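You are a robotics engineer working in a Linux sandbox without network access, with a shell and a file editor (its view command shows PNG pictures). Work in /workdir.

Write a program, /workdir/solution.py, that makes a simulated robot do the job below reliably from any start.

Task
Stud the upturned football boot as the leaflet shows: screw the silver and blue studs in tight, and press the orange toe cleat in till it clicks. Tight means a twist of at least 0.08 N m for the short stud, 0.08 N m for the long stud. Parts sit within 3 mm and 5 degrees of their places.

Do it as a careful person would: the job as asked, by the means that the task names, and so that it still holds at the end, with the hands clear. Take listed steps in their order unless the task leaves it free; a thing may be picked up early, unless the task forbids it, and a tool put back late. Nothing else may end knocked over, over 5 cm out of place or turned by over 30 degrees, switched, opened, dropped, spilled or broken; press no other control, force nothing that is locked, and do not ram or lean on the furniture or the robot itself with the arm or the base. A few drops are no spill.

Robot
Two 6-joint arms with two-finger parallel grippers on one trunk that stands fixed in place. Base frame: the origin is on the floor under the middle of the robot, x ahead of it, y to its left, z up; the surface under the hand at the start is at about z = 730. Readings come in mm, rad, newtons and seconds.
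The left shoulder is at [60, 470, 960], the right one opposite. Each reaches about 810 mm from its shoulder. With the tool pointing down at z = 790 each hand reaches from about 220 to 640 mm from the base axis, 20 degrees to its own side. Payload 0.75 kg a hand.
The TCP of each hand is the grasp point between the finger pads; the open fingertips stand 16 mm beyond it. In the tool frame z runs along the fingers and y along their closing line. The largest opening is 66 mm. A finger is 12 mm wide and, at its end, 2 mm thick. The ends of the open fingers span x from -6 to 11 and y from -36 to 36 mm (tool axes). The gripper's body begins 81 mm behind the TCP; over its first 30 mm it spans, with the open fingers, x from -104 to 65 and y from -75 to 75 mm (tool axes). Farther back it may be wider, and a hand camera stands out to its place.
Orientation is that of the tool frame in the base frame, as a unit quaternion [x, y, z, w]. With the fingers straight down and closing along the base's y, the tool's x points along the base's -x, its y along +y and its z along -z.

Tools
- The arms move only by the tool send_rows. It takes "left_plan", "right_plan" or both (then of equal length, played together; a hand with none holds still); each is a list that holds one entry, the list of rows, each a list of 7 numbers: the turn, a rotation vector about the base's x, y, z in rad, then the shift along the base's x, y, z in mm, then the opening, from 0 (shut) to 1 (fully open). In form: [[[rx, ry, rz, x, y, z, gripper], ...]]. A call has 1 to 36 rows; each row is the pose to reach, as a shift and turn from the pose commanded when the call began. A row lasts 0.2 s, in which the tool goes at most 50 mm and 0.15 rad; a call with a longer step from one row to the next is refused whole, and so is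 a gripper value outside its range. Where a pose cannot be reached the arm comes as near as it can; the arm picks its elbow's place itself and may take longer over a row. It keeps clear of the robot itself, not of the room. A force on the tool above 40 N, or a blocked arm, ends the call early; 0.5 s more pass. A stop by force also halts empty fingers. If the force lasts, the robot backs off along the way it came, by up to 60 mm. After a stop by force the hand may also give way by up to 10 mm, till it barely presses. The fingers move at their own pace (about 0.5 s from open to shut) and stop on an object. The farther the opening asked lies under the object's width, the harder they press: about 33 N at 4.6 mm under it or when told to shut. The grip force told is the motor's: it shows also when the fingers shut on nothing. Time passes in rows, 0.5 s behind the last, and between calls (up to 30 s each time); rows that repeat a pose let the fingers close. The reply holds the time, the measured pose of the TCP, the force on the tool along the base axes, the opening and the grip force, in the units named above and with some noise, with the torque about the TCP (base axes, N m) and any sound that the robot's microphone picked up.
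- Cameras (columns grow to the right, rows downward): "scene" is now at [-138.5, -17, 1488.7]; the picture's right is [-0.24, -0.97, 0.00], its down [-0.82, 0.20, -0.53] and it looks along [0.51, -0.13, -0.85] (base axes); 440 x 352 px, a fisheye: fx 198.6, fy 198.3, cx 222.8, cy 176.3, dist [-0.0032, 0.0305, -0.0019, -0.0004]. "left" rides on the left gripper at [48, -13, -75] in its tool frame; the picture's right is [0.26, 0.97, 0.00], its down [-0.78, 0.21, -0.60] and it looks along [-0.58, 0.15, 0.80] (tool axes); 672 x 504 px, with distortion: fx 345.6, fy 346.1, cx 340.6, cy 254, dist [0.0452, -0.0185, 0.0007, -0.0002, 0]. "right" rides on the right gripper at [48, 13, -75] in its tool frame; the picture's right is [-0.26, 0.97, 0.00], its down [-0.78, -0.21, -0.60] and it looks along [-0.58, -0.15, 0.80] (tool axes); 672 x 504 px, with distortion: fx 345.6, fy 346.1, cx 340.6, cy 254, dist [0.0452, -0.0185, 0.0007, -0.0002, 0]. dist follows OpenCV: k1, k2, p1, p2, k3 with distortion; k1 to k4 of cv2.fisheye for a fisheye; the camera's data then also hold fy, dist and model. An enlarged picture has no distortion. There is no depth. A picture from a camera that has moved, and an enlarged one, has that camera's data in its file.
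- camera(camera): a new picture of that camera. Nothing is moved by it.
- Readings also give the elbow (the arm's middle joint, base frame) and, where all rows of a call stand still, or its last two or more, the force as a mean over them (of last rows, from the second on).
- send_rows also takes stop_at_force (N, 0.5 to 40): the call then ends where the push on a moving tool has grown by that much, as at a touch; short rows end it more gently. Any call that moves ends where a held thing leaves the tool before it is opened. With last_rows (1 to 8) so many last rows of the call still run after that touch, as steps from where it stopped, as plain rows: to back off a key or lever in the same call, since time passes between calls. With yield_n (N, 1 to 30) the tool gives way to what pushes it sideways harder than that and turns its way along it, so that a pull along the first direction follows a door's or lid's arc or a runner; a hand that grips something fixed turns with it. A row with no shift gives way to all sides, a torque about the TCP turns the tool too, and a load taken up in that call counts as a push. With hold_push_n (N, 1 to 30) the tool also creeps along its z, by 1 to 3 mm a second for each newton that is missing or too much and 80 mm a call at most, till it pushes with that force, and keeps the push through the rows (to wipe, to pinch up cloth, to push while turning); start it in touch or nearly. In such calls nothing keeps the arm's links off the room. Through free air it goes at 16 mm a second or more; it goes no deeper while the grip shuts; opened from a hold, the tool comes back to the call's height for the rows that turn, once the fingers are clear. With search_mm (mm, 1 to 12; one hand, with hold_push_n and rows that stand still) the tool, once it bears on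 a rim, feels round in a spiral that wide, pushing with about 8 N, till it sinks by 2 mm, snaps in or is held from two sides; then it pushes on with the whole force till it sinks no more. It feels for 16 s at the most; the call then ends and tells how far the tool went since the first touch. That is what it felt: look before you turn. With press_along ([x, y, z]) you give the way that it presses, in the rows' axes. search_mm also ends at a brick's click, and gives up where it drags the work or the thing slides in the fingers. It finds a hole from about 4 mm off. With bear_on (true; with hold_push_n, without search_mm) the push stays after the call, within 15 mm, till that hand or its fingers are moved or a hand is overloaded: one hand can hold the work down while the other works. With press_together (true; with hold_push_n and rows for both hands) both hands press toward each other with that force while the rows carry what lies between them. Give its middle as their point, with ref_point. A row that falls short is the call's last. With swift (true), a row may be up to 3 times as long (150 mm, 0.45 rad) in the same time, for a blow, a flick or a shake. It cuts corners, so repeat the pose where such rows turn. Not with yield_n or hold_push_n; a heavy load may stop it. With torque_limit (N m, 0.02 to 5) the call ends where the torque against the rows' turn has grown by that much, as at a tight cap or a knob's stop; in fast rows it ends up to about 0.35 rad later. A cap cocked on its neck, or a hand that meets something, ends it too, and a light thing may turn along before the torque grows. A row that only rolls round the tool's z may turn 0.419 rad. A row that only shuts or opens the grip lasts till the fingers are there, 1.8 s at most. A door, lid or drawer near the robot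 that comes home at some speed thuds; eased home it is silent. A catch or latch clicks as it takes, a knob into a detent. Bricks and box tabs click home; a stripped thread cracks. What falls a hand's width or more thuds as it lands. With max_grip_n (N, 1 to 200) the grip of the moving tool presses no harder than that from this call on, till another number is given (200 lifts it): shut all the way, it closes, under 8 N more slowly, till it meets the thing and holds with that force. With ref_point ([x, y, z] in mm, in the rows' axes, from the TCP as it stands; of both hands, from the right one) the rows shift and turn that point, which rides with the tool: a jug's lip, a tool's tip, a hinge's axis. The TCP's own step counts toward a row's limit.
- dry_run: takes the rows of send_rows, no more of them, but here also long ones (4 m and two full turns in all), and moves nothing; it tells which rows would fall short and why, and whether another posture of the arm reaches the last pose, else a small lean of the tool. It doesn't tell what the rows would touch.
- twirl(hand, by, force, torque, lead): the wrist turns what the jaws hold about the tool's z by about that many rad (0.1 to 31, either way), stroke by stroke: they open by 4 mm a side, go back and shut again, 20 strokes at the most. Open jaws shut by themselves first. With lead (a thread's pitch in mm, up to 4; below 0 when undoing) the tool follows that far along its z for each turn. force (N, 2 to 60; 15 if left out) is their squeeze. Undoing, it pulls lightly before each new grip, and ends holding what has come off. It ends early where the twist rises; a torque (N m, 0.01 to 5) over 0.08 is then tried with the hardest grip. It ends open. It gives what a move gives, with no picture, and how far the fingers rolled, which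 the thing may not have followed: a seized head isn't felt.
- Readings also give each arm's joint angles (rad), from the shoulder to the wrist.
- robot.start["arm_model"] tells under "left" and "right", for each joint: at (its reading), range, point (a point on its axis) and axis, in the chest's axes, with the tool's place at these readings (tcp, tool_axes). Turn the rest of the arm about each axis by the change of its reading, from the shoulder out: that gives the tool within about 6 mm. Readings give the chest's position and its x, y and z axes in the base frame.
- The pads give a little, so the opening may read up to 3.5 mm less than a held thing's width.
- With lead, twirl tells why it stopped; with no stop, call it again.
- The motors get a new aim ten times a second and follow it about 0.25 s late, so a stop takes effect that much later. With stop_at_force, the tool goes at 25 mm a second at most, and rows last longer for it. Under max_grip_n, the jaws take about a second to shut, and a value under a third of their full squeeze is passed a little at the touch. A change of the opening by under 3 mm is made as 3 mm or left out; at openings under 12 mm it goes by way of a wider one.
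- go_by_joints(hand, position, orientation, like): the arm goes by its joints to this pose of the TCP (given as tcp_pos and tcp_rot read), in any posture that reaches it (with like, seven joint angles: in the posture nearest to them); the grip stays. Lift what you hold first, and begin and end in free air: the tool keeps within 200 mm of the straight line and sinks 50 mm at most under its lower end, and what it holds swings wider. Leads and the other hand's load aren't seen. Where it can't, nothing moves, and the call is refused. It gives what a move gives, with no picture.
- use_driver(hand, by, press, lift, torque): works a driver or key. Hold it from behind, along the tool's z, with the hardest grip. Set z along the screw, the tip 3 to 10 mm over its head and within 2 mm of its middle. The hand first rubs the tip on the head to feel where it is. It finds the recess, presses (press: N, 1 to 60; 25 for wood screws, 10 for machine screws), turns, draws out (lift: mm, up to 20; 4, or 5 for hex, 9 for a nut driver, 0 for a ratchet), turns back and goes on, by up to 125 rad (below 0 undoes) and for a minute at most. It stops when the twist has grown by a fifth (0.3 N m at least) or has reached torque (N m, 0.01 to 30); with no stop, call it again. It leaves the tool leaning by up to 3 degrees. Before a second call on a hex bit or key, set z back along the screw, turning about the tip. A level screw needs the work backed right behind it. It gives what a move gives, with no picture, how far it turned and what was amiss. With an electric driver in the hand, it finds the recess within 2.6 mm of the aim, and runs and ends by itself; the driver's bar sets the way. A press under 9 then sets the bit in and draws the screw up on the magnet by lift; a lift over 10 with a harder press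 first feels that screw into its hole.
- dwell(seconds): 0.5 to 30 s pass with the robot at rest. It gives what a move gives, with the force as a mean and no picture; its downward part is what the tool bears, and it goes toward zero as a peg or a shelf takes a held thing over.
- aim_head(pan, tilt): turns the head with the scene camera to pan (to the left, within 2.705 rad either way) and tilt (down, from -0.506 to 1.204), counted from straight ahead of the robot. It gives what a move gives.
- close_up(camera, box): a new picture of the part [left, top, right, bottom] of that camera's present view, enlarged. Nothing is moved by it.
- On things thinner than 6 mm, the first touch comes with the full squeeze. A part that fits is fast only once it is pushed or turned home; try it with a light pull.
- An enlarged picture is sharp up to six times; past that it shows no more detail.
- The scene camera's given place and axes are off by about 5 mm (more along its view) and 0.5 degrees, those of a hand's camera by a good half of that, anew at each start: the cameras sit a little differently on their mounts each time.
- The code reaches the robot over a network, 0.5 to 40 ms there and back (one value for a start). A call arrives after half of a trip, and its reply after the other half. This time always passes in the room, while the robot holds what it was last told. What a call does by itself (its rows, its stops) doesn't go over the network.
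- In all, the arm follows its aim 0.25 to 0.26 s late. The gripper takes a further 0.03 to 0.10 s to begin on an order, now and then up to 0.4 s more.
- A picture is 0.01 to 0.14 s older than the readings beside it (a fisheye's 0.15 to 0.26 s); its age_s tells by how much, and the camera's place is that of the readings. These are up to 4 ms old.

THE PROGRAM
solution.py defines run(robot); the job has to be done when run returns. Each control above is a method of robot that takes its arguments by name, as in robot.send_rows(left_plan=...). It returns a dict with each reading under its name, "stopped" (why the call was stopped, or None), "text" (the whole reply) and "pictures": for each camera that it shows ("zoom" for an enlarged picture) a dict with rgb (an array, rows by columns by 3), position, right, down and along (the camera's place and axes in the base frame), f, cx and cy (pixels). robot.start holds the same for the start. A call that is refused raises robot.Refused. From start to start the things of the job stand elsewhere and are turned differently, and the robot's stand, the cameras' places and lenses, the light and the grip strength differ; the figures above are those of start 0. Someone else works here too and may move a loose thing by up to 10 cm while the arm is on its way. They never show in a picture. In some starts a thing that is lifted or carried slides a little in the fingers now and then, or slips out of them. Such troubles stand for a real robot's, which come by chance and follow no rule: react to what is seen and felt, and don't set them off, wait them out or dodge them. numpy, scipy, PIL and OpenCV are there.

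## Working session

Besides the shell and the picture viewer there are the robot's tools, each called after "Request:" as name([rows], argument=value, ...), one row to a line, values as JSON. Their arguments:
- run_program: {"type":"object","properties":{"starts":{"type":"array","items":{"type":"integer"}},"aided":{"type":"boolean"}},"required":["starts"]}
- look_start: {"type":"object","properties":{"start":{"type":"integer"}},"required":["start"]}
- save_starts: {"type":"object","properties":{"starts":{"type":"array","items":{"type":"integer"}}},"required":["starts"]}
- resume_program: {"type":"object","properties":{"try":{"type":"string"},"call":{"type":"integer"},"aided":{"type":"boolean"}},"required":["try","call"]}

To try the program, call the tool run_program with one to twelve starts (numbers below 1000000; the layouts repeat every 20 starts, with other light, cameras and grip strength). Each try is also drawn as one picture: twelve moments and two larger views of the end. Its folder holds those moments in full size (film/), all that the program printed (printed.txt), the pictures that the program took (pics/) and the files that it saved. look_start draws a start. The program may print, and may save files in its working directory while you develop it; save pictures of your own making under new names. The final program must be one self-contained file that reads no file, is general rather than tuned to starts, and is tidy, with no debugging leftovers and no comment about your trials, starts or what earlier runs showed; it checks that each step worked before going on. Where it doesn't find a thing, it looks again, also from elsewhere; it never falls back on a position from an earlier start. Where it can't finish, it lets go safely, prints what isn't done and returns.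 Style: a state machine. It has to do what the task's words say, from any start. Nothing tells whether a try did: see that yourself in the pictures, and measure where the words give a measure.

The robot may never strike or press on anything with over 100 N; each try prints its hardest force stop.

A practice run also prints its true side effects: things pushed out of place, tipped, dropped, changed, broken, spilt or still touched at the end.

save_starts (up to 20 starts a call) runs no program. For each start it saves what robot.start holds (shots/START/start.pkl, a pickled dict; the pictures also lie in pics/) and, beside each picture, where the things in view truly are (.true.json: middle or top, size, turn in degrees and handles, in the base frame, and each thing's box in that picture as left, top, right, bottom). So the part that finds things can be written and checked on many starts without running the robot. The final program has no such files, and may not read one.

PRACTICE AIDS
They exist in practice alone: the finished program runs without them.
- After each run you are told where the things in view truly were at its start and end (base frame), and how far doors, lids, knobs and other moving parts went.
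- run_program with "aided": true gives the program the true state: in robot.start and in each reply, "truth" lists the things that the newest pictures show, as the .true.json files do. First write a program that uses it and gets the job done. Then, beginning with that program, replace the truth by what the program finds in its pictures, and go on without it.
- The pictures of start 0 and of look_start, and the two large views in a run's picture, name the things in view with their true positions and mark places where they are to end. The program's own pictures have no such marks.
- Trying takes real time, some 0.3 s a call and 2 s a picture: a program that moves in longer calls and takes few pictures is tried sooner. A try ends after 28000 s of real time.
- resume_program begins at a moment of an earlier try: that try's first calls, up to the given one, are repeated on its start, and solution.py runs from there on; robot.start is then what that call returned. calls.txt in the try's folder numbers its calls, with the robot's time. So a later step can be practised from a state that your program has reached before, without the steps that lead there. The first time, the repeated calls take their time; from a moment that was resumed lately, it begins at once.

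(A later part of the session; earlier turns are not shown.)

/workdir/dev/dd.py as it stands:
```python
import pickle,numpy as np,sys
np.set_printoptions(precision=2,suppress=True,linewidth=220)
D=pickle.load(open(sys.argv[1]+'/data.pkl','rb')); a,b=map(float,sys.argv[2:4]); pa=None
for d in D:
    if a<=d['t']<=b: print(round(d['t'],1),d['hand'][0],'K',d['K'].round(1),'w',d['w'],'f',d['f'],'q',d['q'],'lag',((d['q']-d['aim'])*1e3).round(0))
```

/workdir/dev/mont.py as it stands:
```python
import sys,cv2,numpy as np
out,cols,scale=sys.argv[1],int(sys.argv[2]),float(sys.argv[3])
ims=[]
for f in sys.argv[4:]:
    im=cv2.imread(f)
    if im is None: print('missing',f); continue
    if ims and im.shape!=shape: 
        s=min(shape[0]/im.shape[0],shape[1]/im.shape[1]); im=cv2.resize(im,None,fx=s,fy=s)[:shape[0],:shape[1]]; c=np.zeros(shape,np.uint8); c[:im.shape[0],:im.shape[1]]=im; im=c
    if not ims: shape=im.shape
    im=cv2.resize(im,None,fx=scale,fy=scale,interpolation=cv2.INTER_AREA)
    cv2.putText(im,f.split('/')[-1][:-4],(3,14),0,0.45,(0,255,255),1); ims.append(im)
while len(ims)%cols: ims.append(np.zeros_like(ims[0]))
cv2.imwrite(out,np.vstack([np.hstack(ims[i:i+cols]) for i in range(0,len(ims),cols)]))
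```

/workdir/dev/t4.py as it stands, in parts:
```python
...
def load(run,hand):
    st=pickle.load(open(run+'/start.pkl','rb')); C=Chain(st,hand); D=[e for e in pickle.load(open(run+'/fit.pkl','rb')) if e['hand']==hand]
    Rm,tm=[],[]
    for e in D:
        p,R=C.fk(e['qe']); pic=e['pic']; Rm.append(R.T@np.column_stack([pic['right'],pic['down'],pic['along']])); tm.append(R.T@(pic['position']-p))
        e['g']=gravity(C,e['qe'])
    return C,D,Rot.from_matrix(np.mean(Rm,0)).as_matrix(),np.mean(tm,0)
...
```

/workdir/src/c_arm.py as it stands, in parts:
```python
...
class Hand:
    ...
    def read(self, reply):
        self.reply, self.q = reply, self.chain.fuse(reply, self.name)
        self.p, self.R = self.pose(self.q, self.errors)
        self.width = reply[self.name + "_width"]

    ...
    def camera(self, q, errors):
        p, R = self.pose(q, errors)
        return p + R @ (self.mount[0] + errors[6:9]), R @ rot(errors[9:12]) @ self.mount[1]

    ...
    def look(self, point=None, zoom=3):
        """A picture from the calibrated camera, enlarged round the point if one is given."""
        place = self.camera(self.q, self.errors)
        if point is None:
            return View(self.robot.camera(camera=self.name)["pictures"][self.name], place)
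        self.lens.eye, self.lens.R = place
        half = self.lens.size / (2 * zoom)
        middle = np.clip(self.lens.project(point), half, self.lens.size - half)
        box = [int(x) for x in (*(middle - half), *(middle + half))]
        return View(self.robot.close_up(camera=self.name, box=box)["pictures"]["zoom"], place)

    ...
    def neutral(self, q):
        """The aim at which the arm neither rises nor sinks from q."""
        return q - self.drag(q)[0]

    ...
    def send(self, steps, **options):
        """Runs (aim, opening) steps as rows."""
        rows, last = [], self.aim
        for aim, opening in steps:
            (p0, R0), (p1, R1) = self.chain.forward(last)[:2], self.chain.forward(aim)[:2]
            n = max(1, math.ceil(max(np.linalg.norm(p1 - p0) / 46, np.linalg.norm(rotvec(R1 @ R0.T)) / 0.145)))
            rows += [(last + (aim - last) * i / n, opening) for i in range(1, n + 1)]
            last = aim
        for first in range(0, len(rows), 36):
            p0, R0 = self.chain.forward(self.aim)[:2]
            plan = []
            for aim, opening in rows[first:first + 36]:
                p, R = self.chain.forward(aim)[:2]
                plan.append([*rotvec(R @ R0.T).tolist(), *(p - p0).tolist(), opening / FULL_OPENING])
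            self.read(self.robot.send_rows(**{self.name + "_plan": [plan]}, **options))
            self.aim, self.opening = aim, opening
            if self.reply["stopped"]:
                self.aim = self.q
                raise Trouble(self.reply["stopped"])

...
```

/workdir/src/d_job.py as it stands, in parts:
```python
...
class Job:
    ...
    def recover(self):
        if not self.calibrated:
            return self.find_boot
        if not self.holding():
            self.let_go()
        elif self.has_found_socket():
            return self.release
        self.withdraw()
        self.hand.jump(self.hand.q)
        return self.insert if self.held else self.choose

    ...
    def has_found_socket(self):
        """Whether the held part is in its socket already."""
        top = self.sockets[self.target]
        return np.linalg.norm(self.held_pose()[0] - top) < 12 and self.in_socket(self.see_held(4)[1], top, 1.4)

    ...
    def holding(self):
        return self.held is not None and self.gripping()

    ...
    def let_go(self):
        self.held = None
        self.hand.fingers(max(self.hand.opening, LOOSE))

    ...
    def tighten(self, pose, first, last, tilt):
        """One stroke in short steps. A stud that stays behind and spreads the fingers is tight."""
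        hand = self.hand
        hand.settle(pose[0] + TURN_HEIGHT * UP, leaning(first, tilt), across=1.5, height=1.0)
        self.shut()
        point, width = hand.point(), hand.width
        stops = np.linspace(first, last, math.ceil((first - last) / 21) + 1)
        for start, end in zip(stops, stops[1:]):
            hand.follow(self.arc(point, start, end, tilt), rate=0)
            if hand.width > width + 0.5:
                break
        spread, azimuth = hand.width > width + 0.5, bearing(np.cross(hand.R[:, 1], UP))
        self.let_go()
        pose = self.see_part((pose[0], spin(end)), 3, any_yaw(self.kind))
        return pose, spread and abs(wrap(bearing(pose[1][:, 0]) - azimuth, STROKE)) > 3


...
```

View /workdir/runs/022_start27/film.png

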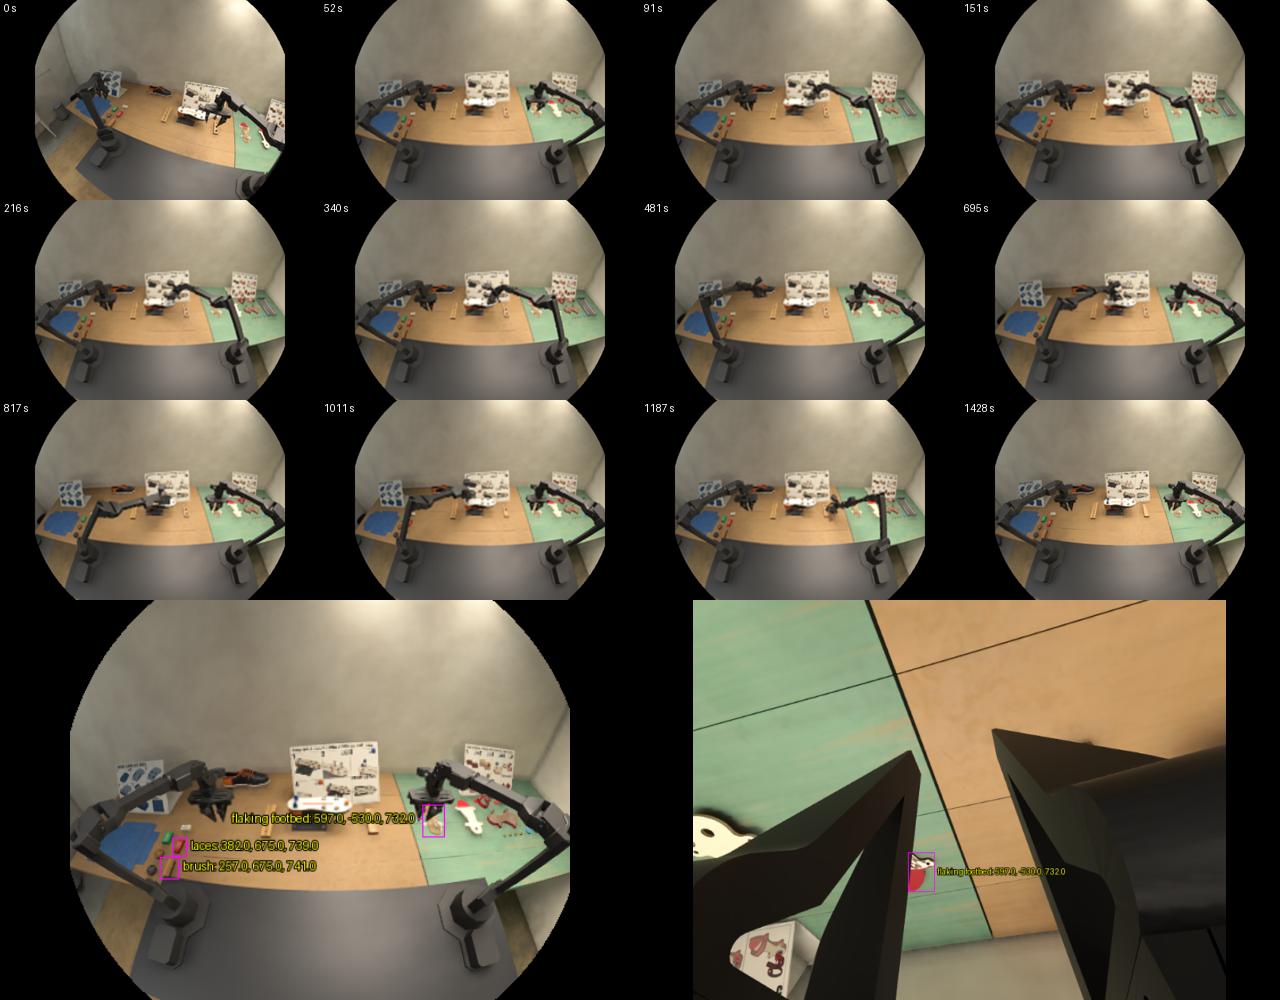

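```bash
cd /workdir && for s in 21 26 27; do echo "#### $s"; grep -B9 -A7 "== recover" runs/022_start$s/trace.txt | cut -c1-240; done
```

```text
#### 21
    v033 short score 0.41 share 0.70 [542.33 -33.94 903.23] yaw 30.2 lean [ 0.8 -0.1] | K-S [ 0.5 -0.9  1.4] S-B  w 15.0
      settle [-0.7 -0.2  3.1] 1 [-0.  -0.4 -3.2] [55. 15.  7.  0.]
    v034 short score 0.40 share 0.70 [583.86 -58.83 865.78] yaw 29.9 lean [ 0.7 -0.5] | K-S [ 0.7 -0.9  1.4] S-B [-0.21 -0.3  11.76] w 15.0
    v034 boss score 0.81 share 0.77 [584.12 -58.39 851.82] yaw -0.0 lean [-0.  -0.2] | K-S [ 0.4 -1.4 15.4] S-B [ 0.05  0.13 -2.2 ] w 15.0
      settle [-0.3 -0.4  3. ] 1 [ 0.2 -0.2 -0.5] [55. 15.  7.  1.]
    v035 short score 0.46 share 0.77 [583.64 -58.17 858.9 ] yaw 29.8 lean [ 0.4 -0.3] | K-S [ 1.4 -1.4  1.4] S-B [-0.43  0.36  4.88] w 15.0
      settle [-0.9 -0.2  1.1] 0 [-0.9 -0.2  1.1] [57. 14.  7.  1.]
    v036 short score 0.51 share 0.74 [584.4  -59.23 866.97] yaw 29.2 lean [-0.1 -0.1] | K-S [ 0.2 -0.7  2.3] S-B [ 0.33 -0.71 12.95] w 15.0
    v036 boss score 0.17 share 0.00 [585.03 -56.09 852.19] yaw 0.0 lean [0. 0.] | K-S [-0.4 -3.8 17.1] S-B [ 0.96  2.43 -1.83] w 15.0
== recover todo [0] left t83 call 78
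== insert todo [0] left t86 call 81
    v037 short score 0.41 share 0.61 [544.53 -36.37 908.55] yaw 29.1 lean [-0.9  1.4] | K-S [-0.2 -0.4  2.4] S-B  w 15.0
      settle [-0.7  1.6  5.5] 1 [ 0.2 -0.5 -2.5] [56. 15.  5.  0.]
    v038 short score 0.49 share 0.70 [584.01 -58.87 866.55] yaw 29.2 lean [0.5 0.2] | K-S [ 0.1 -0.6  2.3] S-B [-0.06 -0.34 12.53] w 15.0
    v038 boss score 0.80 share 0.83 [583.8  -59.16 853.4 ] yaw 0.0 lean [-0.   0.2] | K-S [ 0.3 -0.3 15.5] S-B [-0.27 -0.64 -0.61] w 15.0
      settle [0.2 0.3 2.1] 0 [0.2 0.3 2.1] [56. 15.  5.  0.]
    v039 short score 0.53 share 0.72 [584.08 -58.61 858.72] yaw 29.2 lean [ 0.3 -0.3] | K-S [ 0.4 -0.9  2.4] S-B [ 0.01 -0.08  4.7 ] w 15.0
#### 26
    v051 short score 0.79 share 0.87 [520.61 -48.11 864.84] yaw 74.0 lean [0.  0.2] | K-S [ 0.4 -0.3  2.4] S-B [ 0.15 -0.14  0.8 ] w 27.9
      settle [-0.2  0.8  1. ] 0 [-0.2  0.8  1. ] [52. 16.  7. -1.]
    v052 short score 0.74 share 0.80 [520.27 -47.76 864.63] yaw 12.4 lean [0.1 0.1] | K-S [0.8 0.2 4.2] S-B [-0.19  0.21  0.59] w 27.9
    tighten False w [15.0, 15.0, 15.0, 15.0] mz [-0.01, 0.02, 0.08, 0.1]
      settle [-0.2  0.   2.2] 1 [0.5 0.4 0.6] [52. 17.  5. -1.]
    v053 short score 0.72 share 0.87 [520.52 -47.9  864.45] yaw 20.9 lean [0.1 0. ] | K-S [1.8 1.1 4.3] S-B [0.06 0.07 0.41] w 28.2
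    tighten False w [15.0, 15.0, 15.0, 15.1] mz [-0.03, 0.03, 0.13, 0.3]
      settle [0.4 1.  0.4] 0 [0.4 1.  0.4] [52. 16.  7. -1.]
    !! t490.9 ['stopped in row 3 (right hand): the held thing left the tool; the commanded pose is now the measured one'] K [522. -45. 878.] w 0.0 f [-7.1, -6.1, -1.9]
== recover todo [1] right t491 call 263
== screw todo [1] right t495 call 267
    v054 short score 0.73 share 0.79 [520.66 -47.91 864.03] yaw 21.4 lean [0.1 0.1] | K-S [-0.   0.2 29.6] S-B [ 0.2   0.07 -0.  ] w 28.1
      settle [ 0.1 -0.1  2.2] 1 [ 0.6 -0.3  0.7] [47. 15.  7. -2.]
    v055 short score 0.73 share 0.86 [520.32 -47.95 864.26] yaw 81.0 lean [0.2 0.3] | K-S [0.  0.  2.7] S-B [-0.14  0.02  0.22] w 28.2
    tighten True w [15.0, 16.3] mz [0.02, 0.33]
== find_part todo [2] right t505 call 278
    v058 short score 0.68 share 0.19 [580.67 259.74 741.7 ] yaw 13.9 lean [-1.   0.3] | K-S [-63.2  19.9 192.4] S-B  w 65.8
--
    v069 short score 0.53 share 0.83 [580.23   4.1  865.02] yaw 73.6 lean [ 0.1 -0. ] | K-S [0.4 0.5 3.3] S-B [ 0.1  -0.3   0.98] w 28.1
      settle [0.  0.6 1. ] 1 [ 1.  -0.5 -0.6] [55. 18.  7. -1.]
    v070 short score 0.64 share 0.79 [579.83   4.5  864.48] yaw 12.1 lean [0.1 0.1] | K-S [-0.2 -0.   2.5] S-B [-0.3   0.1   0.44] w 27.9
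    tighten False w [15.0, 15.0, 15.0, 15.0] mz [-0.12, 0.03, 0.03, 0.1]
      settle [ 1.  -0.2  3.1] 1 [-0.4  0.7  0.7] [55. 18.  7. -1.]
    v071 short score 0.62 share 0.81 [579.95   4.36 864.54] yaw 13.0 lean [0.  0.1] | K-S [-0.6 -0.6  0.4] S-B [-0.19 -0.03  0.5 ] w 27.9
    tighten False w [15.0, 15.0, 15.0, 15.0] mz [-0.11, 0.05, 0.08, 0.23]
      settle [ 1.4 -0.6  2.2] 4 [ 0.3 -0.  -0.9] [55. 18.  8. -1.]
    !! t727.7 ['stopped in row 3 (right hand): the held thing left the tool; the commanded pose is now the measured one'] K [582.   7. 878.] w 0.0 f [5.5, 6.3, 1.8]
== recover todo [2] right t728 call 392
== screw todo [2] right t732 call 396
    v072 short score 0.56 share 0.87 [580.42   4.34 863.69] yaw -3.5 lean [0.1 0.1] | K-S [-1.4 -1.  29. ] S-B [ 0.28 -0.06 -0.35] w 28.1
      settle [-0.   0.2  1.7] 1 [0.3 0.6 0.7] [51. 19.  6. -2.]
    v073 short score 0.52 share 0.81 [580.23   3.89 864.36] yaw 56.5 lean [-0.   0.2] | K-S [ 0.  -0.1  3.2] S-B [ 0.1  -0.51  0.33] w 28.2
    tighten True w [15.0, 16.2] mz [-0.02, 0.2]
== find_part todo [3] right t742 call 407
    v076 short score 0.64 share 0.21 [632.35 261.05 739.72] yaw 21.5 lean [-1.  -0.6] | K-S [-115.2   15.7  194.2] S-B  w 66.0
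#### 27
      settle [ 2.3 -0.4  2.8] 2 [-1.2 -0.6 -1. ] [53. 16.  2. -2.]
    v057 short score 0.51 share 0.76 [578.7  249.52 778.84] yaw -0.4 lean [ 0.2 -0.1] | K-S [-0.  -0.2 -0. ] S-B  w 14.8
== insert todo [2] left t491 call 257
    v058 short score 0.43 share 0.70 [562.82  31.85 916.94] yaw 3.1 lean [ 0.2 -0.4] | K-S [-0.1 -0.1  0.1] S-B  w 14.8
      settle [-0.4  1.1  4.4] 1 [ 0.8 -0.9 -0.7] [53. 15.  6. -2.]
    v059 short score 0.39 share 0.68 [587.67  -6.48 877.75] yaw 3.1 lean [ 0.2 -0.5] | K-S [-0.1 -0.2  0.1] S-B [ 0.83 -0.87 14.28] w 14.8
    v059 boss score 0.82 share 0.88 [586.79  -5.79 863.26] yaw -0.0 lean [-0.2 -0.1] | K-S [ 0.8 -0.9 14.6] S-B [-0.05 -0.18 -0.21] w 14.8
    !! t496.8 ['stopped in row 1 (left hand): the force on the tool passed its limit at 40 N (the readings are from after the stop); the commanded pose is now the measured one'] K [586.  -5. 869.] w 14.8 f [1.3, -0.8, -2.5]
      settle [ 0.9 -0.7  3.5] 1 [-0.6  1.4 -5.3] [53. 15.  6. -2.]
== recover todo [2] left t497 call 263
    v060 short score 0.41 share 0.66 [586.5   -4.95 868.64] yaw 2.4 lean [ 0.3 -0.7] | K-S [-0.4  0.4  0.4] S-B [-0.34  0.66  5.17] w 14.8
== release todo [2] left t497 call 264
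    v061 short score 0.59 share 0.74 [586.6   -5.02 868.41] yaw 2.3 lean [ 0.1 -0.2] | K-S [ 1.  -0.7  5.2] S-B [-0.24  0.59  4.94] w 27.7
== screw todo [2] left t500 call 268
    v062 short score 0.51 share 0.66 [586.61  -5.3  868.65] yaw 2.4 lean [-0.1 -0.1] | K-S [ 1.4 -2.7 43. ] S-B [-0.24  0.31  5.18] w 27.7
      settle [ 2.2 -3.2 18.9] 14 [ 0.3 -1.3  7.9] [47. 13. -6. -3.]
== recover todo [2] left t515 call 286
== screw todo [2] left t519 call 290
    v063 short score 0.47 share 0.80 [586.43  -5.39 868.62] yaw 2.3 lean [ 0.1 -0.2] | K-S [-2.4  1.9 11.4] S-B [-0.41  0.22  5.15] w 27.7
      settle [-0.6  0.9 -7.4] 3 [-0.8 -0.8 -1.7] [50. 14.  2. -4.]
      settle [-1.8 -0.  -5.5] 1 [ 0.8 -0.1  1.8] [50. 15.  2. -4.]
      settle [-0.3  0.6 -3.8] 3 [-0.4 -0.3 -1.3] [49. 15.  3. -4.]
      settle [-1.4  0.  -3.3] 1 [ 0.9 -0.7  1.8] [49. 15.  3. -4.]
      settle [-0.1 -0.  -3.5] 1 [ 0.5 -0.3  0. ] [51. 15.  5. -4.]
```

```bash
cd /workdir && cat > /tmp/s.py <<'E'
import pickle,glob,numpy as np
np.set_printoptions(precision=1,suppress=True,linewidth=200)
for run in sorted(glob.glob('runs/02[012]_*')):
    D=pickle.load(open(run+'/data.pkl','rb'))
    for i,d in enumerate(D):
        if np.allclose(d['q'],d['aim']):
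            print(run)
            for e in D[i-1:i+5]: print('   t%.1f'%e['t'],'K',e['K'],'q-aim',(e['q']-e['aim'])*1e3,'w',e['w'],e['f'])
E
python /tmp/s.py | head -70; sed -n 60,66p runs/022_start21/calls.txt | cut -c1-300; python dev/mont.py /tmp/m.png 3 0.7 runs/022_start21/v03[456].jpg; python dev/dd.py runs/022_start21 72 84 | cut -c1-200
```

```text
runs/021_start13
   t887.4 K [534.6  -7.2 860.4] q-aim [  4.8   9.9  11.5 -10.2  -8.4  21.6] w 15.3 [-7.9, 5.1, -1.4]
   t888.9 K [534.  -10.3 866.9] q-aim [0. 0. 0. 0. 0. 0.] w 0.0 [4.1, -3.8, 1.7]
   t890.0 K [535.4 -10.7 868.4] q-aim [ 0.2 30.8  5.2 -2.1 -2.8  4.3] w 28.1 [0.7, 0.1, -4.5]
   t891.1 K [539.4 -11.  911.3] q-aim [ 1.2 35.7 -9.4 -6.2 -1.3  9. ] w 28.1 [7.3, -6.2, -1.8]
   t892.0 K [530.3  29.  934.1] q-aim [  2.4  35.6 -25.6 -10.2   9.9  13.9] w 28.1 [9.9, -6.5, 0.7]
   t894.5 K [500.5  28.6 907.5] q-aim [-3.1 46.2  4.1  4.3  0.5 -3.1] w 28.1 [7.6, -6.9, -1.3]
runs/021_start17
   t273.9 K [596.  -52.9 860.6] q-aim [-3.  58.2  0.9 -6.8 10.1  6.2] w 28.0 [5.7, 3.8, -3.1]
   t276.8 K [604.  -54.7 867.2] q-aim [0. 0. 0. 0. 0. 0.] w 0.0 [7.1, 7.5, 1.2]
   t277.8 K [603.1 -52.4 871. ] q-aim [  1.   26.3   3.4  12.8   4.5 -14.5] w 28.0 [0.8, 1.4, -5.4]
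   t278.9 K [601.8 -50.5 911.6] q-aim [ -0.1  36.9 -12.   12.1  15.3 -14.6] w 28.0 [0.2, -0.8, -4.0]
   t279.8 K [559.8 -54.  939.5] q-aim [  1.9  34.9 -32.6   5.5  23.5 -10.2] w 28.0 [8.6, 9.9, 0.8]
   t282.1 K [558.9 -80.3 909.5] q-aim [ 3.5 50.5 -2.5 -7.6 10.7  7.8] w 28.0 [9.1, 8.4, 0.0]
runs/021_start17
   t318.8 K [536.8 -53.3 866.2] q-aim [ 2.   4.3  8.9  0.2 -1.6 -1.1] w 15.0 [1.1, -2.7, 3.8]
   t319.8 K [536.  -52.5 862.9] q-aim [0. 0. 0. 0. 0. 0.] w 15.0 [-1.8, 1.6, -1.6]
   t321.1 K [537.5 -54.7 907.3] q-aim [-4.  36.  -8.9  4.3 -3.8  0.5] w 15.0 [3.6, -3.5, -4.2]
   t322.1 K [503.9 -35.2 940.7] q-aim [ -4.2  37.2 -29.8  11.6   8.1  -6.4] w 15.0 [8.1, -10.4, 0.0]
   t323.8 K [496.9 -28.8 912.5] q-aim [-3.   6.5 -3.   4.7 -4.8 -1.3] w 15.0 [0.2, -0.8, 1.4]
   t325.2 K [535.  -51.5 878.3] q-aim [ 0.9  1.3 26.8  2.1 -6.7  1.3] w 15.0 [-8.4, 11.5, -1.0]
runs/021_start17
   t727.3 K [595.9  -0.8 865.8] q-aim [  2.8  59.2 -11.   -2.4  11.6   6.1] w 13.6 [9.8, -12.0, 0.4]
   t728.8 K [597.3  -0.9 871.2] q-aim [0. 0. 0. 0. 0. 0.] w 0.0 [-1.2, 0.6, -0.4]
   t729.9 K [598.1  -2.9 876.6] q-aim [-0.1 30.  -7.1 17.4  8.8 -8.1] w 28.0 [-1.2, -0.1, -4.2]
   t731.0 K [597.8  -4.2 913.7] q-aim [ -1.3  41.5 -14.4  13.1  10.5  -9.7] w 28.0 [2.3, -1.8, -4.4]
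   t732.0 K [562.8  15.8 935.4] q-aim [ -1.7  37.6 -26.7  13.3  11.7 -11.1] w 28.0 [9.3, -9.8, -1.2]
   t733.9 K [561.1  30.2 911.3] q-aim [ 2.9  2.8  4.4 -7.9 -0.3 10.2] w 28.0 [1.3, -1.8, 3.0]
runs/021_start21
   t988.0 K [536.3 112.2 864.5] q-aim [-1.5 60.1  9.5  5.8  9.  -8.2] w 15.0 [6.2, 8.3, -3.3]
   t989.3 K [536.2 111.7 857.8] q-aim [0. 0. 0. 0. 0. 0.] w 15.0 [4.5, 5.5, -0.5]
   t990.7 K [535.7 111.1 863.8] q-aim [ -0.1  98.  -27.    0.5  12.2   1.8] w 15.0 [11.3, 12.7, -9.4]
   t991.9 K [533.5 106.6 873.7] q-aim [0. 0. 0. 0. 0. 0.] w 0.0 [-13.1, -15.7, 9.2]
   t993.0 K [534.4 108.9 882.1] q-aim [ 0.4 28.3 -6.3 -4.7  5.6  2.3] w 27.9 [-0.8, -2.2, -3.1]
   t994.1 K [536.4 110.9 924.4] q-aim [ -0.1  53.7 -33.2  -5.5  13.7   3.4] w 27.9 [0.0, 0.8, -4.0]
runs/021_start21
   t990.7 K [535.7 111.1 863.8] q-aim [ -0.1  98.  -27.    0.5  12.2   1.8] w 15.0 [11.3, 12.7, -9.4]
   t991.9 K [533.5 106.6 873.7] q-aim [0. 0. 0. 0. 0. 0.] w 0.0 [-13.1, -15.7, 9.2]
   t993.0 K [534.4 108.9 882.1] q-aim [ 0.4 28.3 -6.3 -4.7  5.6  2.3] w 27.9 [-0.8, -2.2, -3.1]
   t994.1 K [536.4 110.9 924.4] q-aim [ -0.1  53.7 -33.2  -5.5  13.7   3.4] w 27.9 [0.0, 0.8, -4.0]
   t995.0 K [511.8  81.2 933.3] q-aim [ -0.7  46.  -39.5   2.   21.3  -3.6] w 27.9 [9.5, 11.1, -1.3]
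   t1001.4 K [ 458.8 -237.7  921.6] q-aim [-1.5 -1.2 20.2 -2.5  0.3 -7.7] w 66.0 [-7.6, -3.8, -1.0]
runs/022_start26
   t489.4 K [521.5 -44.7 868.7] q-aim [ -3.1  57.4  -6.3  11.3   2.4 -27.7] w 15.5 [13.9, 12.5, -3.4]
   t490.9 K [521.6 -44.7 877.6] q-aim [0. 0. 0. 0. 0. 0.] w 0.0 [-7.1, -6.1, -1.9]
   t492.0 K [524.  -42.3 883.5] q-aim [-0.2 29.3 -8.2 -0.9  4.8  0.1] w 28.1 [-0.5, -1.0, -2.4]
   t493.1 K [526.  -40.2 921.3] q-aim [  0.4  35.1  -4.6   4.3 -10.2  -5.6] w 28.1 [3.6, 4.1, -3.3]
   t494.1 K [497.6 -70.3 942.2] q-aim [ 2.  21.6 -6.4  2.5 -1.8 -2.2] w 28.1 [6.7, 6.9, -0.2]
   t495.7 K [487.4 -77.7 918.8] q-aim [-3.1  8.3 14.6  6.5 -6.5 -7.3] w 28.1 [-7.3, -7.5, -1.0]
runs/022_start26
   t725.9 K [581.    4.8 870.8] q-aim [ -4.5  59.6  -5.3   5.5  15.  -13.7] w 15.0 [12.1, 8.5, -1.1]
   t727.7 K [582.4   6.9 877.8] q-aim [0. 0. 0. 0. 0. 0.] w 0.0 [5.5, 6.3, 1.8]
   t728.8 K [583.6   9.6 884.3] q-aim [  1.1  33.2 -10.3  13.4  11.3  -9.6] w 28.1 [-0.1, -0.4, -3.7]
   t730.0 K [583.1  12.2 924.6] q-aim [  0.9  44.5 -26.   21.5  23.6 -22. ] w 28.1 [1.9, 1.7, -5.1]
   t731.0 K [548.1  -5.3 945.1] q-aim [ -0.4  42.1 -38.   40.7  18.4 -41.7] w 28.1 [7.2, 8.8, -2.0]
   t733.1 K [546.1 -26.3 919.2] q-aim [  4.7  47.1  -0.2 -22.1   8.6  20.2] w 28.1 [8.5, 8.2, -0.4]
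runs/022_start27
   t495.5 K [587.6  -6.6 877.9] q-aim [-3.1 11.7  4.1 -0.7  8.9  2.3] w 14.8 [-4.8, 4.2, 1.0]
   t496.8 K [586.1  -4.6 869.1] q-aim [0. 0. 0. 0. 0. 0.] w 14.8 [1.3, -0.8, -2.5]
   t498.0 K [587.6  -5.7 873.6] q-aim [-0.5 31.9 -5.4 -2.8  5.4  4.6] w 27.7 [3.1, -1.6, -2.7]
   t499.2 K [588.1  -8.1 912.3] q-aim [  4.8  47.2 -25.4  -7.1  14.4  10.3] w 27.7 [-0.2, -0.6, -5.2]
   t500.2 K [566.3  25.  946.9] q-aim [  4.5  33.3 -28.   -2.4  15.3   7.9] w 27.7 [11.0, -7.2, 0.2]
   t501.6 K [555.8  21.4 936.8] q-aim [  0.7  30.2 -23.9 -21.   18.5  15.2] w 27.7 [9.2, -8.9, -0.5]
60 66.7 s close_up
61 67.6 s send_rows
62 67.6 s close_up
63 68.6 s send_rows
64 69.7 s send_rows
65 71.3 s send_rows
66 71.3 s close_up
73.3 l K [506.4 288.6 913.3] w 15.0 f [5.0, -2.2, -3.0] q [ 0.1   0.26  1.96  1.21  0.77 -1.9 ] lag [ 2. 41.  4.  2. -6. -7.]
76.6 l K [542.8 -34.8 904.7] w 15.0 f [-8.9, 9.5, 0.7] q [ 0.88  0.79  1.06 -0.62  0.52  0.71] lag [ 0.  1. 29. -2.  2.  4.]
78.0 l K [583.8 -59.6 873.6] w 15.0 f [-11.3, 13.7, 0.8] q [ 0.86  1.07  0.63 -0.49  0.64  0.53] lag [ 4. 12.  4.  2.  8. -3.]
78.7 l K [584.5 -59.8 867.2] w 15.0 f [-6.6, 6.8, 0.8] q [ 0.86  1.08  0.62 -0.49  0.64  0.53] lag [ 3. 14. -3.  2.  5. -5.]
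79.5 l K [585.  -59.5 863.7] w 15.0 f [2.0, -3.3, 2.4] q [ 0.86  1.08  0.62 -0.49  0.63  0.54] lag [ 2.  7.  4.  2. -2. -1.]
80.7 l K [584.9 -59.7 860.4] w 15.0 f [-3.1, 1.3, 6.6] q [ 0.86  1.09  0.63 -0.5   0.62  0.54] lag [ 3.  4. 10. -4. -4.  3.]
81.8 l K [585.  -59.5 860.3] w 15.0 f [-1.4, 2.4, 7.9] q [ 0.86  1.09  0.63 -0.5   0.62  0.55] lag [ 1.  1. -1. -5. -5.  1.]
83.0 l K [584.6 -59.9 869.3] w 15.0 f [-1.8, 1.7, -3.6] q [ 0.86  1.08  0.6  -0.47  0.65  0.51] lag [  1.  69.  -2.  11.  12. -13.]
```

View /tmp/m.png

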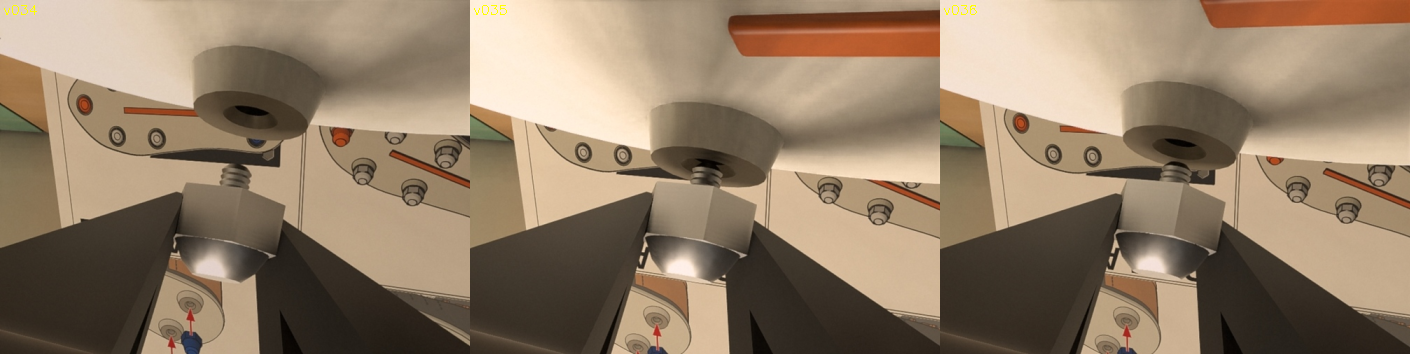

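```bash
cd /workdir && cat > dev/ed.py <<'E'
V='/workdir/src/b_vision.py'; A='/workdir/src/c_arm.py'; J='/workdir/src/d_job.py'; H='/workdir/src/a_head.py'
def sub(path, old, new):
    s=open(path).read(); assert s.count(old)==1,(path,old,s.count(old)); open(path,'w').write(s.replace(old,new))
E
python - <<'E'
exec(open('/workdir/dev/ed.py').read())
sub(A,'''        place = self.camera(self.q, self.errors)
''','''        self.read(self.robot.dwell(seconds=0.5))  # pictures are older than readings, so the arm must be still
        place = self.camera(self.q, self.errors)
''')
sub(A,'''                self.aim = self.q
                raise''','''                self.aim = self.neutral(self.q)
                raise''')
sub(J,'''        if not self.holding():
            self.let_go()
        elif self.has_found_socket():
            return self.release
''','''        if not self.holding() or self.has_found_socket():
            self.let_go()
''')
sub(J,'math.ceil((first - last) / 21) + 1','math.ceil((first - last) / 13) + 1')
E
dev/mk full
```

```text
(no output)
```

Request:
run_program(starts=[33,34,35,36,37,38,39,40,41,42,43,44], aided=true)

```text
start 33: the program ran to its end; ended at 1542 s after 898 calls; force stops 0; side effects: none; picture: runs/023_start33/film.png
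truly, at the start (base frame, mm): short stud middle [485.0, 255.0, 754.0], turned -90.0 degrees; short stud middle [533.0, 255.0, 754.0], turned -90.0 degrees; short stud middle [581.0, 255.0, 754.0], turned -90.0 degrees; short stud middle [629.0, 255.0, 754.0], turned -90.0 degrees; long stud middle [509.0, -215.0, 757.0], turned -90.0 degrees; long stud middle [557.0, -215.0, 757.0], turned -90.0 degrees; toe cleat middle [605.0, -215.0, 753.0], turned -90.0 degrees
truly, at the end (base frame, mm): short stud middle [586.0, -52.0, 862.0], turned -126.0 degrees; short stud middle [530.0, 0.0, 862.0], turned -126.0 degrees; toe cleat middle [553.0, -93.0, 861.0], turned -128.0 degrees; flaking footbed middle [597.0, -530.0, 732.0], turned 0.0 degrees; laces middle [382.0, 675.0, 739.0], turned -2.0 degrees; brush middle [257.0, 675.0, 741.0], turned 2.0 degrees
The boot is studded.

start 34: the program ran to its end; ended at 1537 s after 870 calls; force stops 0; side effects: none; picture: runs/023_start34/film.png
truly, at the start (base frame, mm): long stud middle [509.0, -215.0, 757.0], turned -90.0 degrees; long stud middle [557.0, -215.0, 757.0], turned -90.0 degrees; toe cleat middle [605.0, -215.0, 753.0], turned -90.0 degrees; brown tin middle [322.0, 770.0, 740.0], turned -105.0 degrees; brush middle [257.0, 675.0, 741.0], turned 2.0 degrees; black tin middle [232.0, 770.0, 740.0], turned -87.0 degrees; laces middle [382.0, 675.0, 739.0], turned -2.0 degrees; wipes middle [422.0, 770.0, 740.0], turned 3.0 degrees; eraser middle [492.0, 685.0, 739.0], turned -86.0 degrees
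truly, at the end (base frame, mm): short stud middle [586.0, -52.0, 862.0], turned -97.0 degrees; short stud middle [530.0, 0.0, 862.0], turned -127.0 degrees; toe cleat middle [553.0, -93.0, 861.0], turned -96.0 degrees; flaking footbed middle [597.0, -530.0, 732.0], turned 0.0 degrees; laces middle [382.0, 675.0, 739.0], turned -2.0 degrees; brush middle [257.0, 675.0, 741.0], turned 2.0 degrees; eraser middle [492.0, 685.0, 739.0], turned -86.0 degrees
The boot is studded.

start 35: the program ran to its end; ended at 1585 s after 932 calls; force stops 0; side effects: none; picture: runs/023_start35/film.png
truly, at the start (base frame, mm): long stud middle [509.0, -215.0, 757.0], turned -90.0 degrees; long stud middle [557.0, -215.0, 757.0], turned -90.0 degrees; toe cleat middle [605.0, -215.0, 753.0], turned -90.0 degrees; brown tin middle [322.0, 770.0, 740.0], turned -105.0 degrees; brush middle [257.0, 675.0, 741.0], turned 2.0 degrees; black tin middle [232.0, 770.0, 740.0], turned -87.0 degrees; laces middle [382.0, 675.0, 739.0], turned -2.0 degrees; wipes middle [422.0, 770.0, 740.0], turned 3.0 degrees; eraser middle [492.0, 685.0, 739.0], turned -86.0 degrees
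truly, at the end (base frame, mm): short stud middle [586.0, -52.0, 862.0], turned 175.0 degrees; short stud middle [530.0, 0.0, 862.0], turned -95.0 degrees; toe cleat middle [553.0, -93.0, 861.0], turned -129.0 degrees; flaking footbed middle [597.0, -530.0, 732.0], turned 0.0 degrees; brush middle [257.0, 675.0, 741.0], turned 2.0 degrees; laces middle [382.0, 675.0, 739.0], turned -2.0 degrees
The boot is studded.

start 36: the program ran to its end; ended at 1572 s after 936 calls; force stops 0; side effects: none; picture: runs/023_start36/film.png
truly, at the start (base frame, mm): short stud middle [485.0, 255.0, 754.0], turned -90.0 degrees; short stud middle [533.0, 255.0, 754.0], turned -90.0 degrees; short stud middle [581.0, 255.0, 754.0], turned -90.0 degrees; short stud middle [629.0, 255.0, 754.0], turned -90.0 degrees; long stud middle [509.0, -215.0, 757.0], turned -90.0 degrees; long stud middle [557.0, -215.0, 757.0], turned -90.0 degrees; toe cleat middle [605.0, -215.0, 753.0], turned -90.0 degrees
truly, at the end (base frame, mm): short stud middle [586.0, -52.0, 862.0], turned -111.0 degrees; short stud middle [530.0, 0.0, 862.0], turned -126.0 degrees; toe cleat middle [553.0, -93.0, 861.0], turned -25.0 degrees; flaking footbed middle [597.0, -530.0, 732.0], turned 0.0 degrees; laces middle [382.0, 675.0, 739.0], turned -2.0 degrees; brush middle [257.0, 675.0, 741.0], turned 2.0 degrees
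screw: stopped in row 4 (right hand): the held thing left the tool; the commanded pose is now the measured one
The boot is studded.

start 37: the program ran to its end; ended at 1534 s after 876 calls; force stops 0; side effects: none; picture: runs/023_start37/film.png
truly, at the start (base frame, mm): short stud middle [485.0, 255.0, 754.0], turned -90.0 degrees; short stud middle [533.0, 255.0, 754.0], turned -90.0 degrees; short stud middle [581.0, 255.0, 754.0], turned -90.0 degrees; short stud middle [629.0, 255.0, 754.0], turned -90.0 degrees; long stud middle [509.0, -215.0, 757.0], turned -90.0 degrees; long stud middle [557.0, -215.0, 757.0], turned -90.0 degrees; toe cleat middle [605.0, -215.0, 753.0], turned -90.0 degrees
truly, at the end (base frame, mm): short stud middle [586.0, -52.0, 862.0], turned -96.0 degrees; short stud middle [530.0, 0.0, 862.0], turned -95.0 degrees; toe cleat middle [553.0, -93.0, 861.0], turned -128.0 degrees; flaking footbed middle [597.0, -530.0, 732.0], turned 0.0 degrees; laces middle [382.0, 675.0, 739.0], turned -2.0 degrees; brush middle [257.0, 675.0, 741.0], turned 2.0 degrees
The boot is studded.

start 38: the program ran to its end; ended at 1542 s after 871 calls; force stops 0; side effects: none; picture: runs/023_start38/film.png
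truly, at the start (base frame, mm): long stud middle [509.0, -215.0, 757.0], turned -90.0 degrees; long stud middle [557.0, -215.0, 757.0], turned -90.0 degrees; toe cleat middle [605.0, -215.0, 753.0], turned -90.0 degrees; brown tin middle [322.0, 770.0, 740.0], turned -105.0 degrees; brush middle [257.0, 675.0, 741.0], turned 2.0 degrees; laces middle [382.0, 675.0, 739.0], turned -2.0 degrees; black tin middle [232.0, 770.0, 740.0], turned -87.0 degrees; wipes middle [422.0, 770.0, 740.0], turned 3.0 degrees; eraser middle [492.0, 685.0, 739.0], turned -86.0 degrees
truly, at the end (base frame, mm): short stud middle [586.0, -52.0, 862.0], turned -97.0 degrees; short stud middle [530.0, 0.0, 862.0], turned -127.0 degrees; toe cleat middle [553.0, -93.0, 861.0], turned -54.0 degrees; laces middle [382.0, 675.0, 739.0], turned -2.0 degrees; brush middle [257.0, 675.0, 741.0], turned 2.0 degrees; flaking footbed middle [597.0, -530.0, 732.0], turned 0.0 degrees
The boot is studded.

start 39: the program ran to its end; ended at 1569 s after 913 calls; force stops 0; side effects: none; picture: runs/023_start39/film.png
truly, at the start (base frame, mm): short stud middle [485.0, 255.0, 754.0], turned -90.0 degrees; short stud middle [533.0, 255.0, 754.0], turned -90.0 degrees; short stud middle [581.0, 255.0, 754.0], turned -90.0 degrees; short stud middle [629.0, 255.0, 754.0], turned -90.0 degrees; long stud middle [509.0, -215.0, 757.0], turned -90.0 degrees; long stud middle [557.0, -215.0, 757.0], turned -90.0 degrees; toe cleat middle [605.0, -215.0, 753.0], turned -90.0 degrees
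truly, at the end (base frame, mm): short stud middle [586.0, -52.0, 862.0], turned -95.0 degrees; short stud middle [530.0, 0.0, 862.0], turned -95.0 degrees; toe cleat middle [553.0, -93.0, 861.0], turned -52.0 degrees; flaking footbed middle [597.0, -530.0, 732.0], turned 0.0 degrees; laces middle [382.0, 675.0, 739.0], turned -2.0 degrees; brush middle [257.0, 675.0, 741.0], turned 2.0 degrees
The boot is studded.

start 40: the program ran to its end; ended at 1587 s after 903 calls; force stops 1, the hardest at 40 N; side effects: none; picture: runs/023_start40/film.png
truly, at the start (base frame, mm): short stud middle [485.0, 255.0, 754.0], turned -90.0 degrees; short stud middle [533.0, 255.0, 754.0], turned -90.0 degrees; short stud middle [581.0, 255.0, 754.0], turned -90.0 degrees; short stud middle [629.0, 255.0, 754.0], turned -90.0 degrees; long stud middle [509.0, -215.0, 757.0], turned -90.0 degrees; long stud middle [557.0, -215.0, 757.0], turned -90.0 degrees; toe cleat middle [605.0, -215.0, 753.0], turned -90.0 degrees
truly, at the end (base frame, mm): short stud middle [586.0, -52.0, 862.0], turned -125.0 degrees; short stud middle [530.0, 0.0, 862.0], turned -95.0 degrees; toe cleat middle [553.0, -93.0, 861.0], turned -56.0 degrees; brush middle [257.0, 675.0, 741.0], turned 2.0 degrees; flaking footbed middle [597.0, -530.0, 732.0], turned 0.0 degrees; laces middle [382.0, 675.0, 739.0], turned -2.0 degrees
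insert: stopped in row 1 (left hand): the force on the tool passed its limit at 40 N (the readings are from after the stop); the commanded pose is now the measured one
The boot is studded.

start 41: the program ran to its end; ended at 1512 s after 835 calls; force stops 0; side effects: none; picture: runs/023_start41/film.png
truly, at the start (base frame, mm): short stud middle [485.0, 255.0, 754.0], turned -90.0 degrees; short stud middle [533.0, 255.0, 754.0], turned -90.0 degrees; short stud middle [581.0, 255.0, 754.0], turned -90.0 degrees; short stud middle [629.0, 255.0, 754.0], turned -90.0 degrees; long stud middle [509.0, -215.0, 757.0], turned -90.0 degrees; long stud middle [557.0, -215.0, 757.0], turned -90.0 degrees; new footbed middle [572.0, -760.0, 748.0], turned 0.0 degrees
truly, at the end (base frame, mm): short stud middle [586.0, -52.0, 862.0], turned -111.0 degrees; short stud middle [530.0, 0.0, 862.0], turned -128.0 degrees; toe cleat middle [553.0, -93.0, 861.0], turned -52.0 degrees; flaking footbed middle [597.0, -530.0, 732.0], turned 0.0 degrees; laces middle [382.0, 675.0, 739.0], turned -2.0 degrees; brush middle [257.0, 675.0, 741.0], turned 2.0 degrees
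The boot is studded.

start 42: the program ran to its end; ended at 1527 s after 865 calls; force stops 0; side effects: none; picture: runs/023_start42/film.png
truly, at the start (base frame, mm): brown tin middle [322.0, 770.0, 740.0], turned -105.0 degrees; brush middle [257.0, 675.0, 741.0], turned 2.0 degrees; laces middle [382.0, 675.0, 739.0], turned -2.0 degrees; black tin middle [232.0, 770.0, 740.0], turned -87.0 degrees; wipes middle [422.0, 770.0, 740.0], turned 3.0 degrees; eraser middle [492.0, 685.0, 739.0], turned -86.0 degrees; new footbed middle [572.0, -760.0, 748.0], turned 0.0 degrees; flaking footbed middle [597.0, -530.0, 732.0], turned 0.0 degrees; red sandal sole middle [547.0, -1010.0, 747.0], turned -90.0 degrees
truly, at the end (base frame, mm): short stud middle [586.0, -52.0, 862.0], turned -96.0 degrees; short stud middle [530.0, 0.0, 862.0], turned -126.0 degrees; toe cleat middle [553.0, -93.0, 861.0], turned -97.0 degrees; flaking footbed middle [597.0, -530.0, 732.0], turned 0.0 degrees; laces middle [382.0, 675.0, 739.0], turned -2.0 degrees; brush middle [257.0, 675.0, 741.0], turned 2.0 degrees
The boot is studded.

start 43: the program ran to its end; ended at 1511 s after 836 calls; force stops 0; side effects: none; picture: runs/023_start43/film.png
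truly, at the start (base frame, mm): short stud middle [485.0, 255.0, 754.0], turned -90.0 degrees; short stud middle [533.0, 255.0, 754.0], turned -90.0 degrees; short stud middle [581.0, 255.0, 754.0], turned -90.0 degrees; short stud middle [629.0, 255.0, 754.0], turned -90.0 degrees; long stud middle [509.0, -215.0, 757.0], turned -90.0 degrees; long stud middle [557.0, -215.0, 757.0], turned -90.0 degrees; toe cleat middle [605.0, -215.0, 753.0], turned -90.0 degrees
truly, at the end (base frame, mm): short stud middle [586.0, -52.0, 862.0], turned -110.0 degrees; short stud middle [530.0, 0.0, 862.0], turned -126.0 degrees; toe cleat middle [553.0, -93.0, 861.0], turned -96.0 degrees; flaking footbed middle [597.0, -530.0, 732.0], turned 0.0 degrees; laces middle [382.0, 675.0, 739.0], turned -2.0 degrees; brush middle [257.0, 675.0, 741.0], turned 2.0 degrees
The boot is studded.

start 44: the program ran to its end; ended at 1558 s after 882 calls; force stops 0; side effects: none; picture: runs/023_start44/film.png
truly, at the start (base frame, mm): brown tin middle [322.0, 770.0, 740.0], turned -105.0 degrees; brush middle [257.0, 675.0, 741.0], turned 2.0 degrees; black tin middle [232.0, 770.0, 740.0], turned -87.0 degrees; laces middle [382.0, 675.0, 739.0], turned -2.0 degrees; wipes middle [422.0, 770.0, 740.0], turned 3.0 degrees; eraser middle [492.0, 685.0, 739.0], turned -86.0 degrees; new footbed middle [572.0, -760.0, 748.0], turned 0.0 degrees; flaking footbed middle [597.0, -530.0, 732.0], turned 0.0 degrees
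truly, at the end (base frame, mm): short stud middle [586.0, -52.0, 862.0], turned -125.0 degrees; short stud middle [530.0, 0.0, 862.0], turned -96.0 degrees; toe cleat middle [553.0, -93.0, 861.0], turned -97.0 degrees; flaking footbed middle [597.0, -530.0, 732.0], turned 0.0 degrees; laces middle [382.0, 675.0, 739.0], turned -2.0 degrees; brush middle [257.0, 675.0, 741.0], turned 2.0 degrees
The boot is studded.
```

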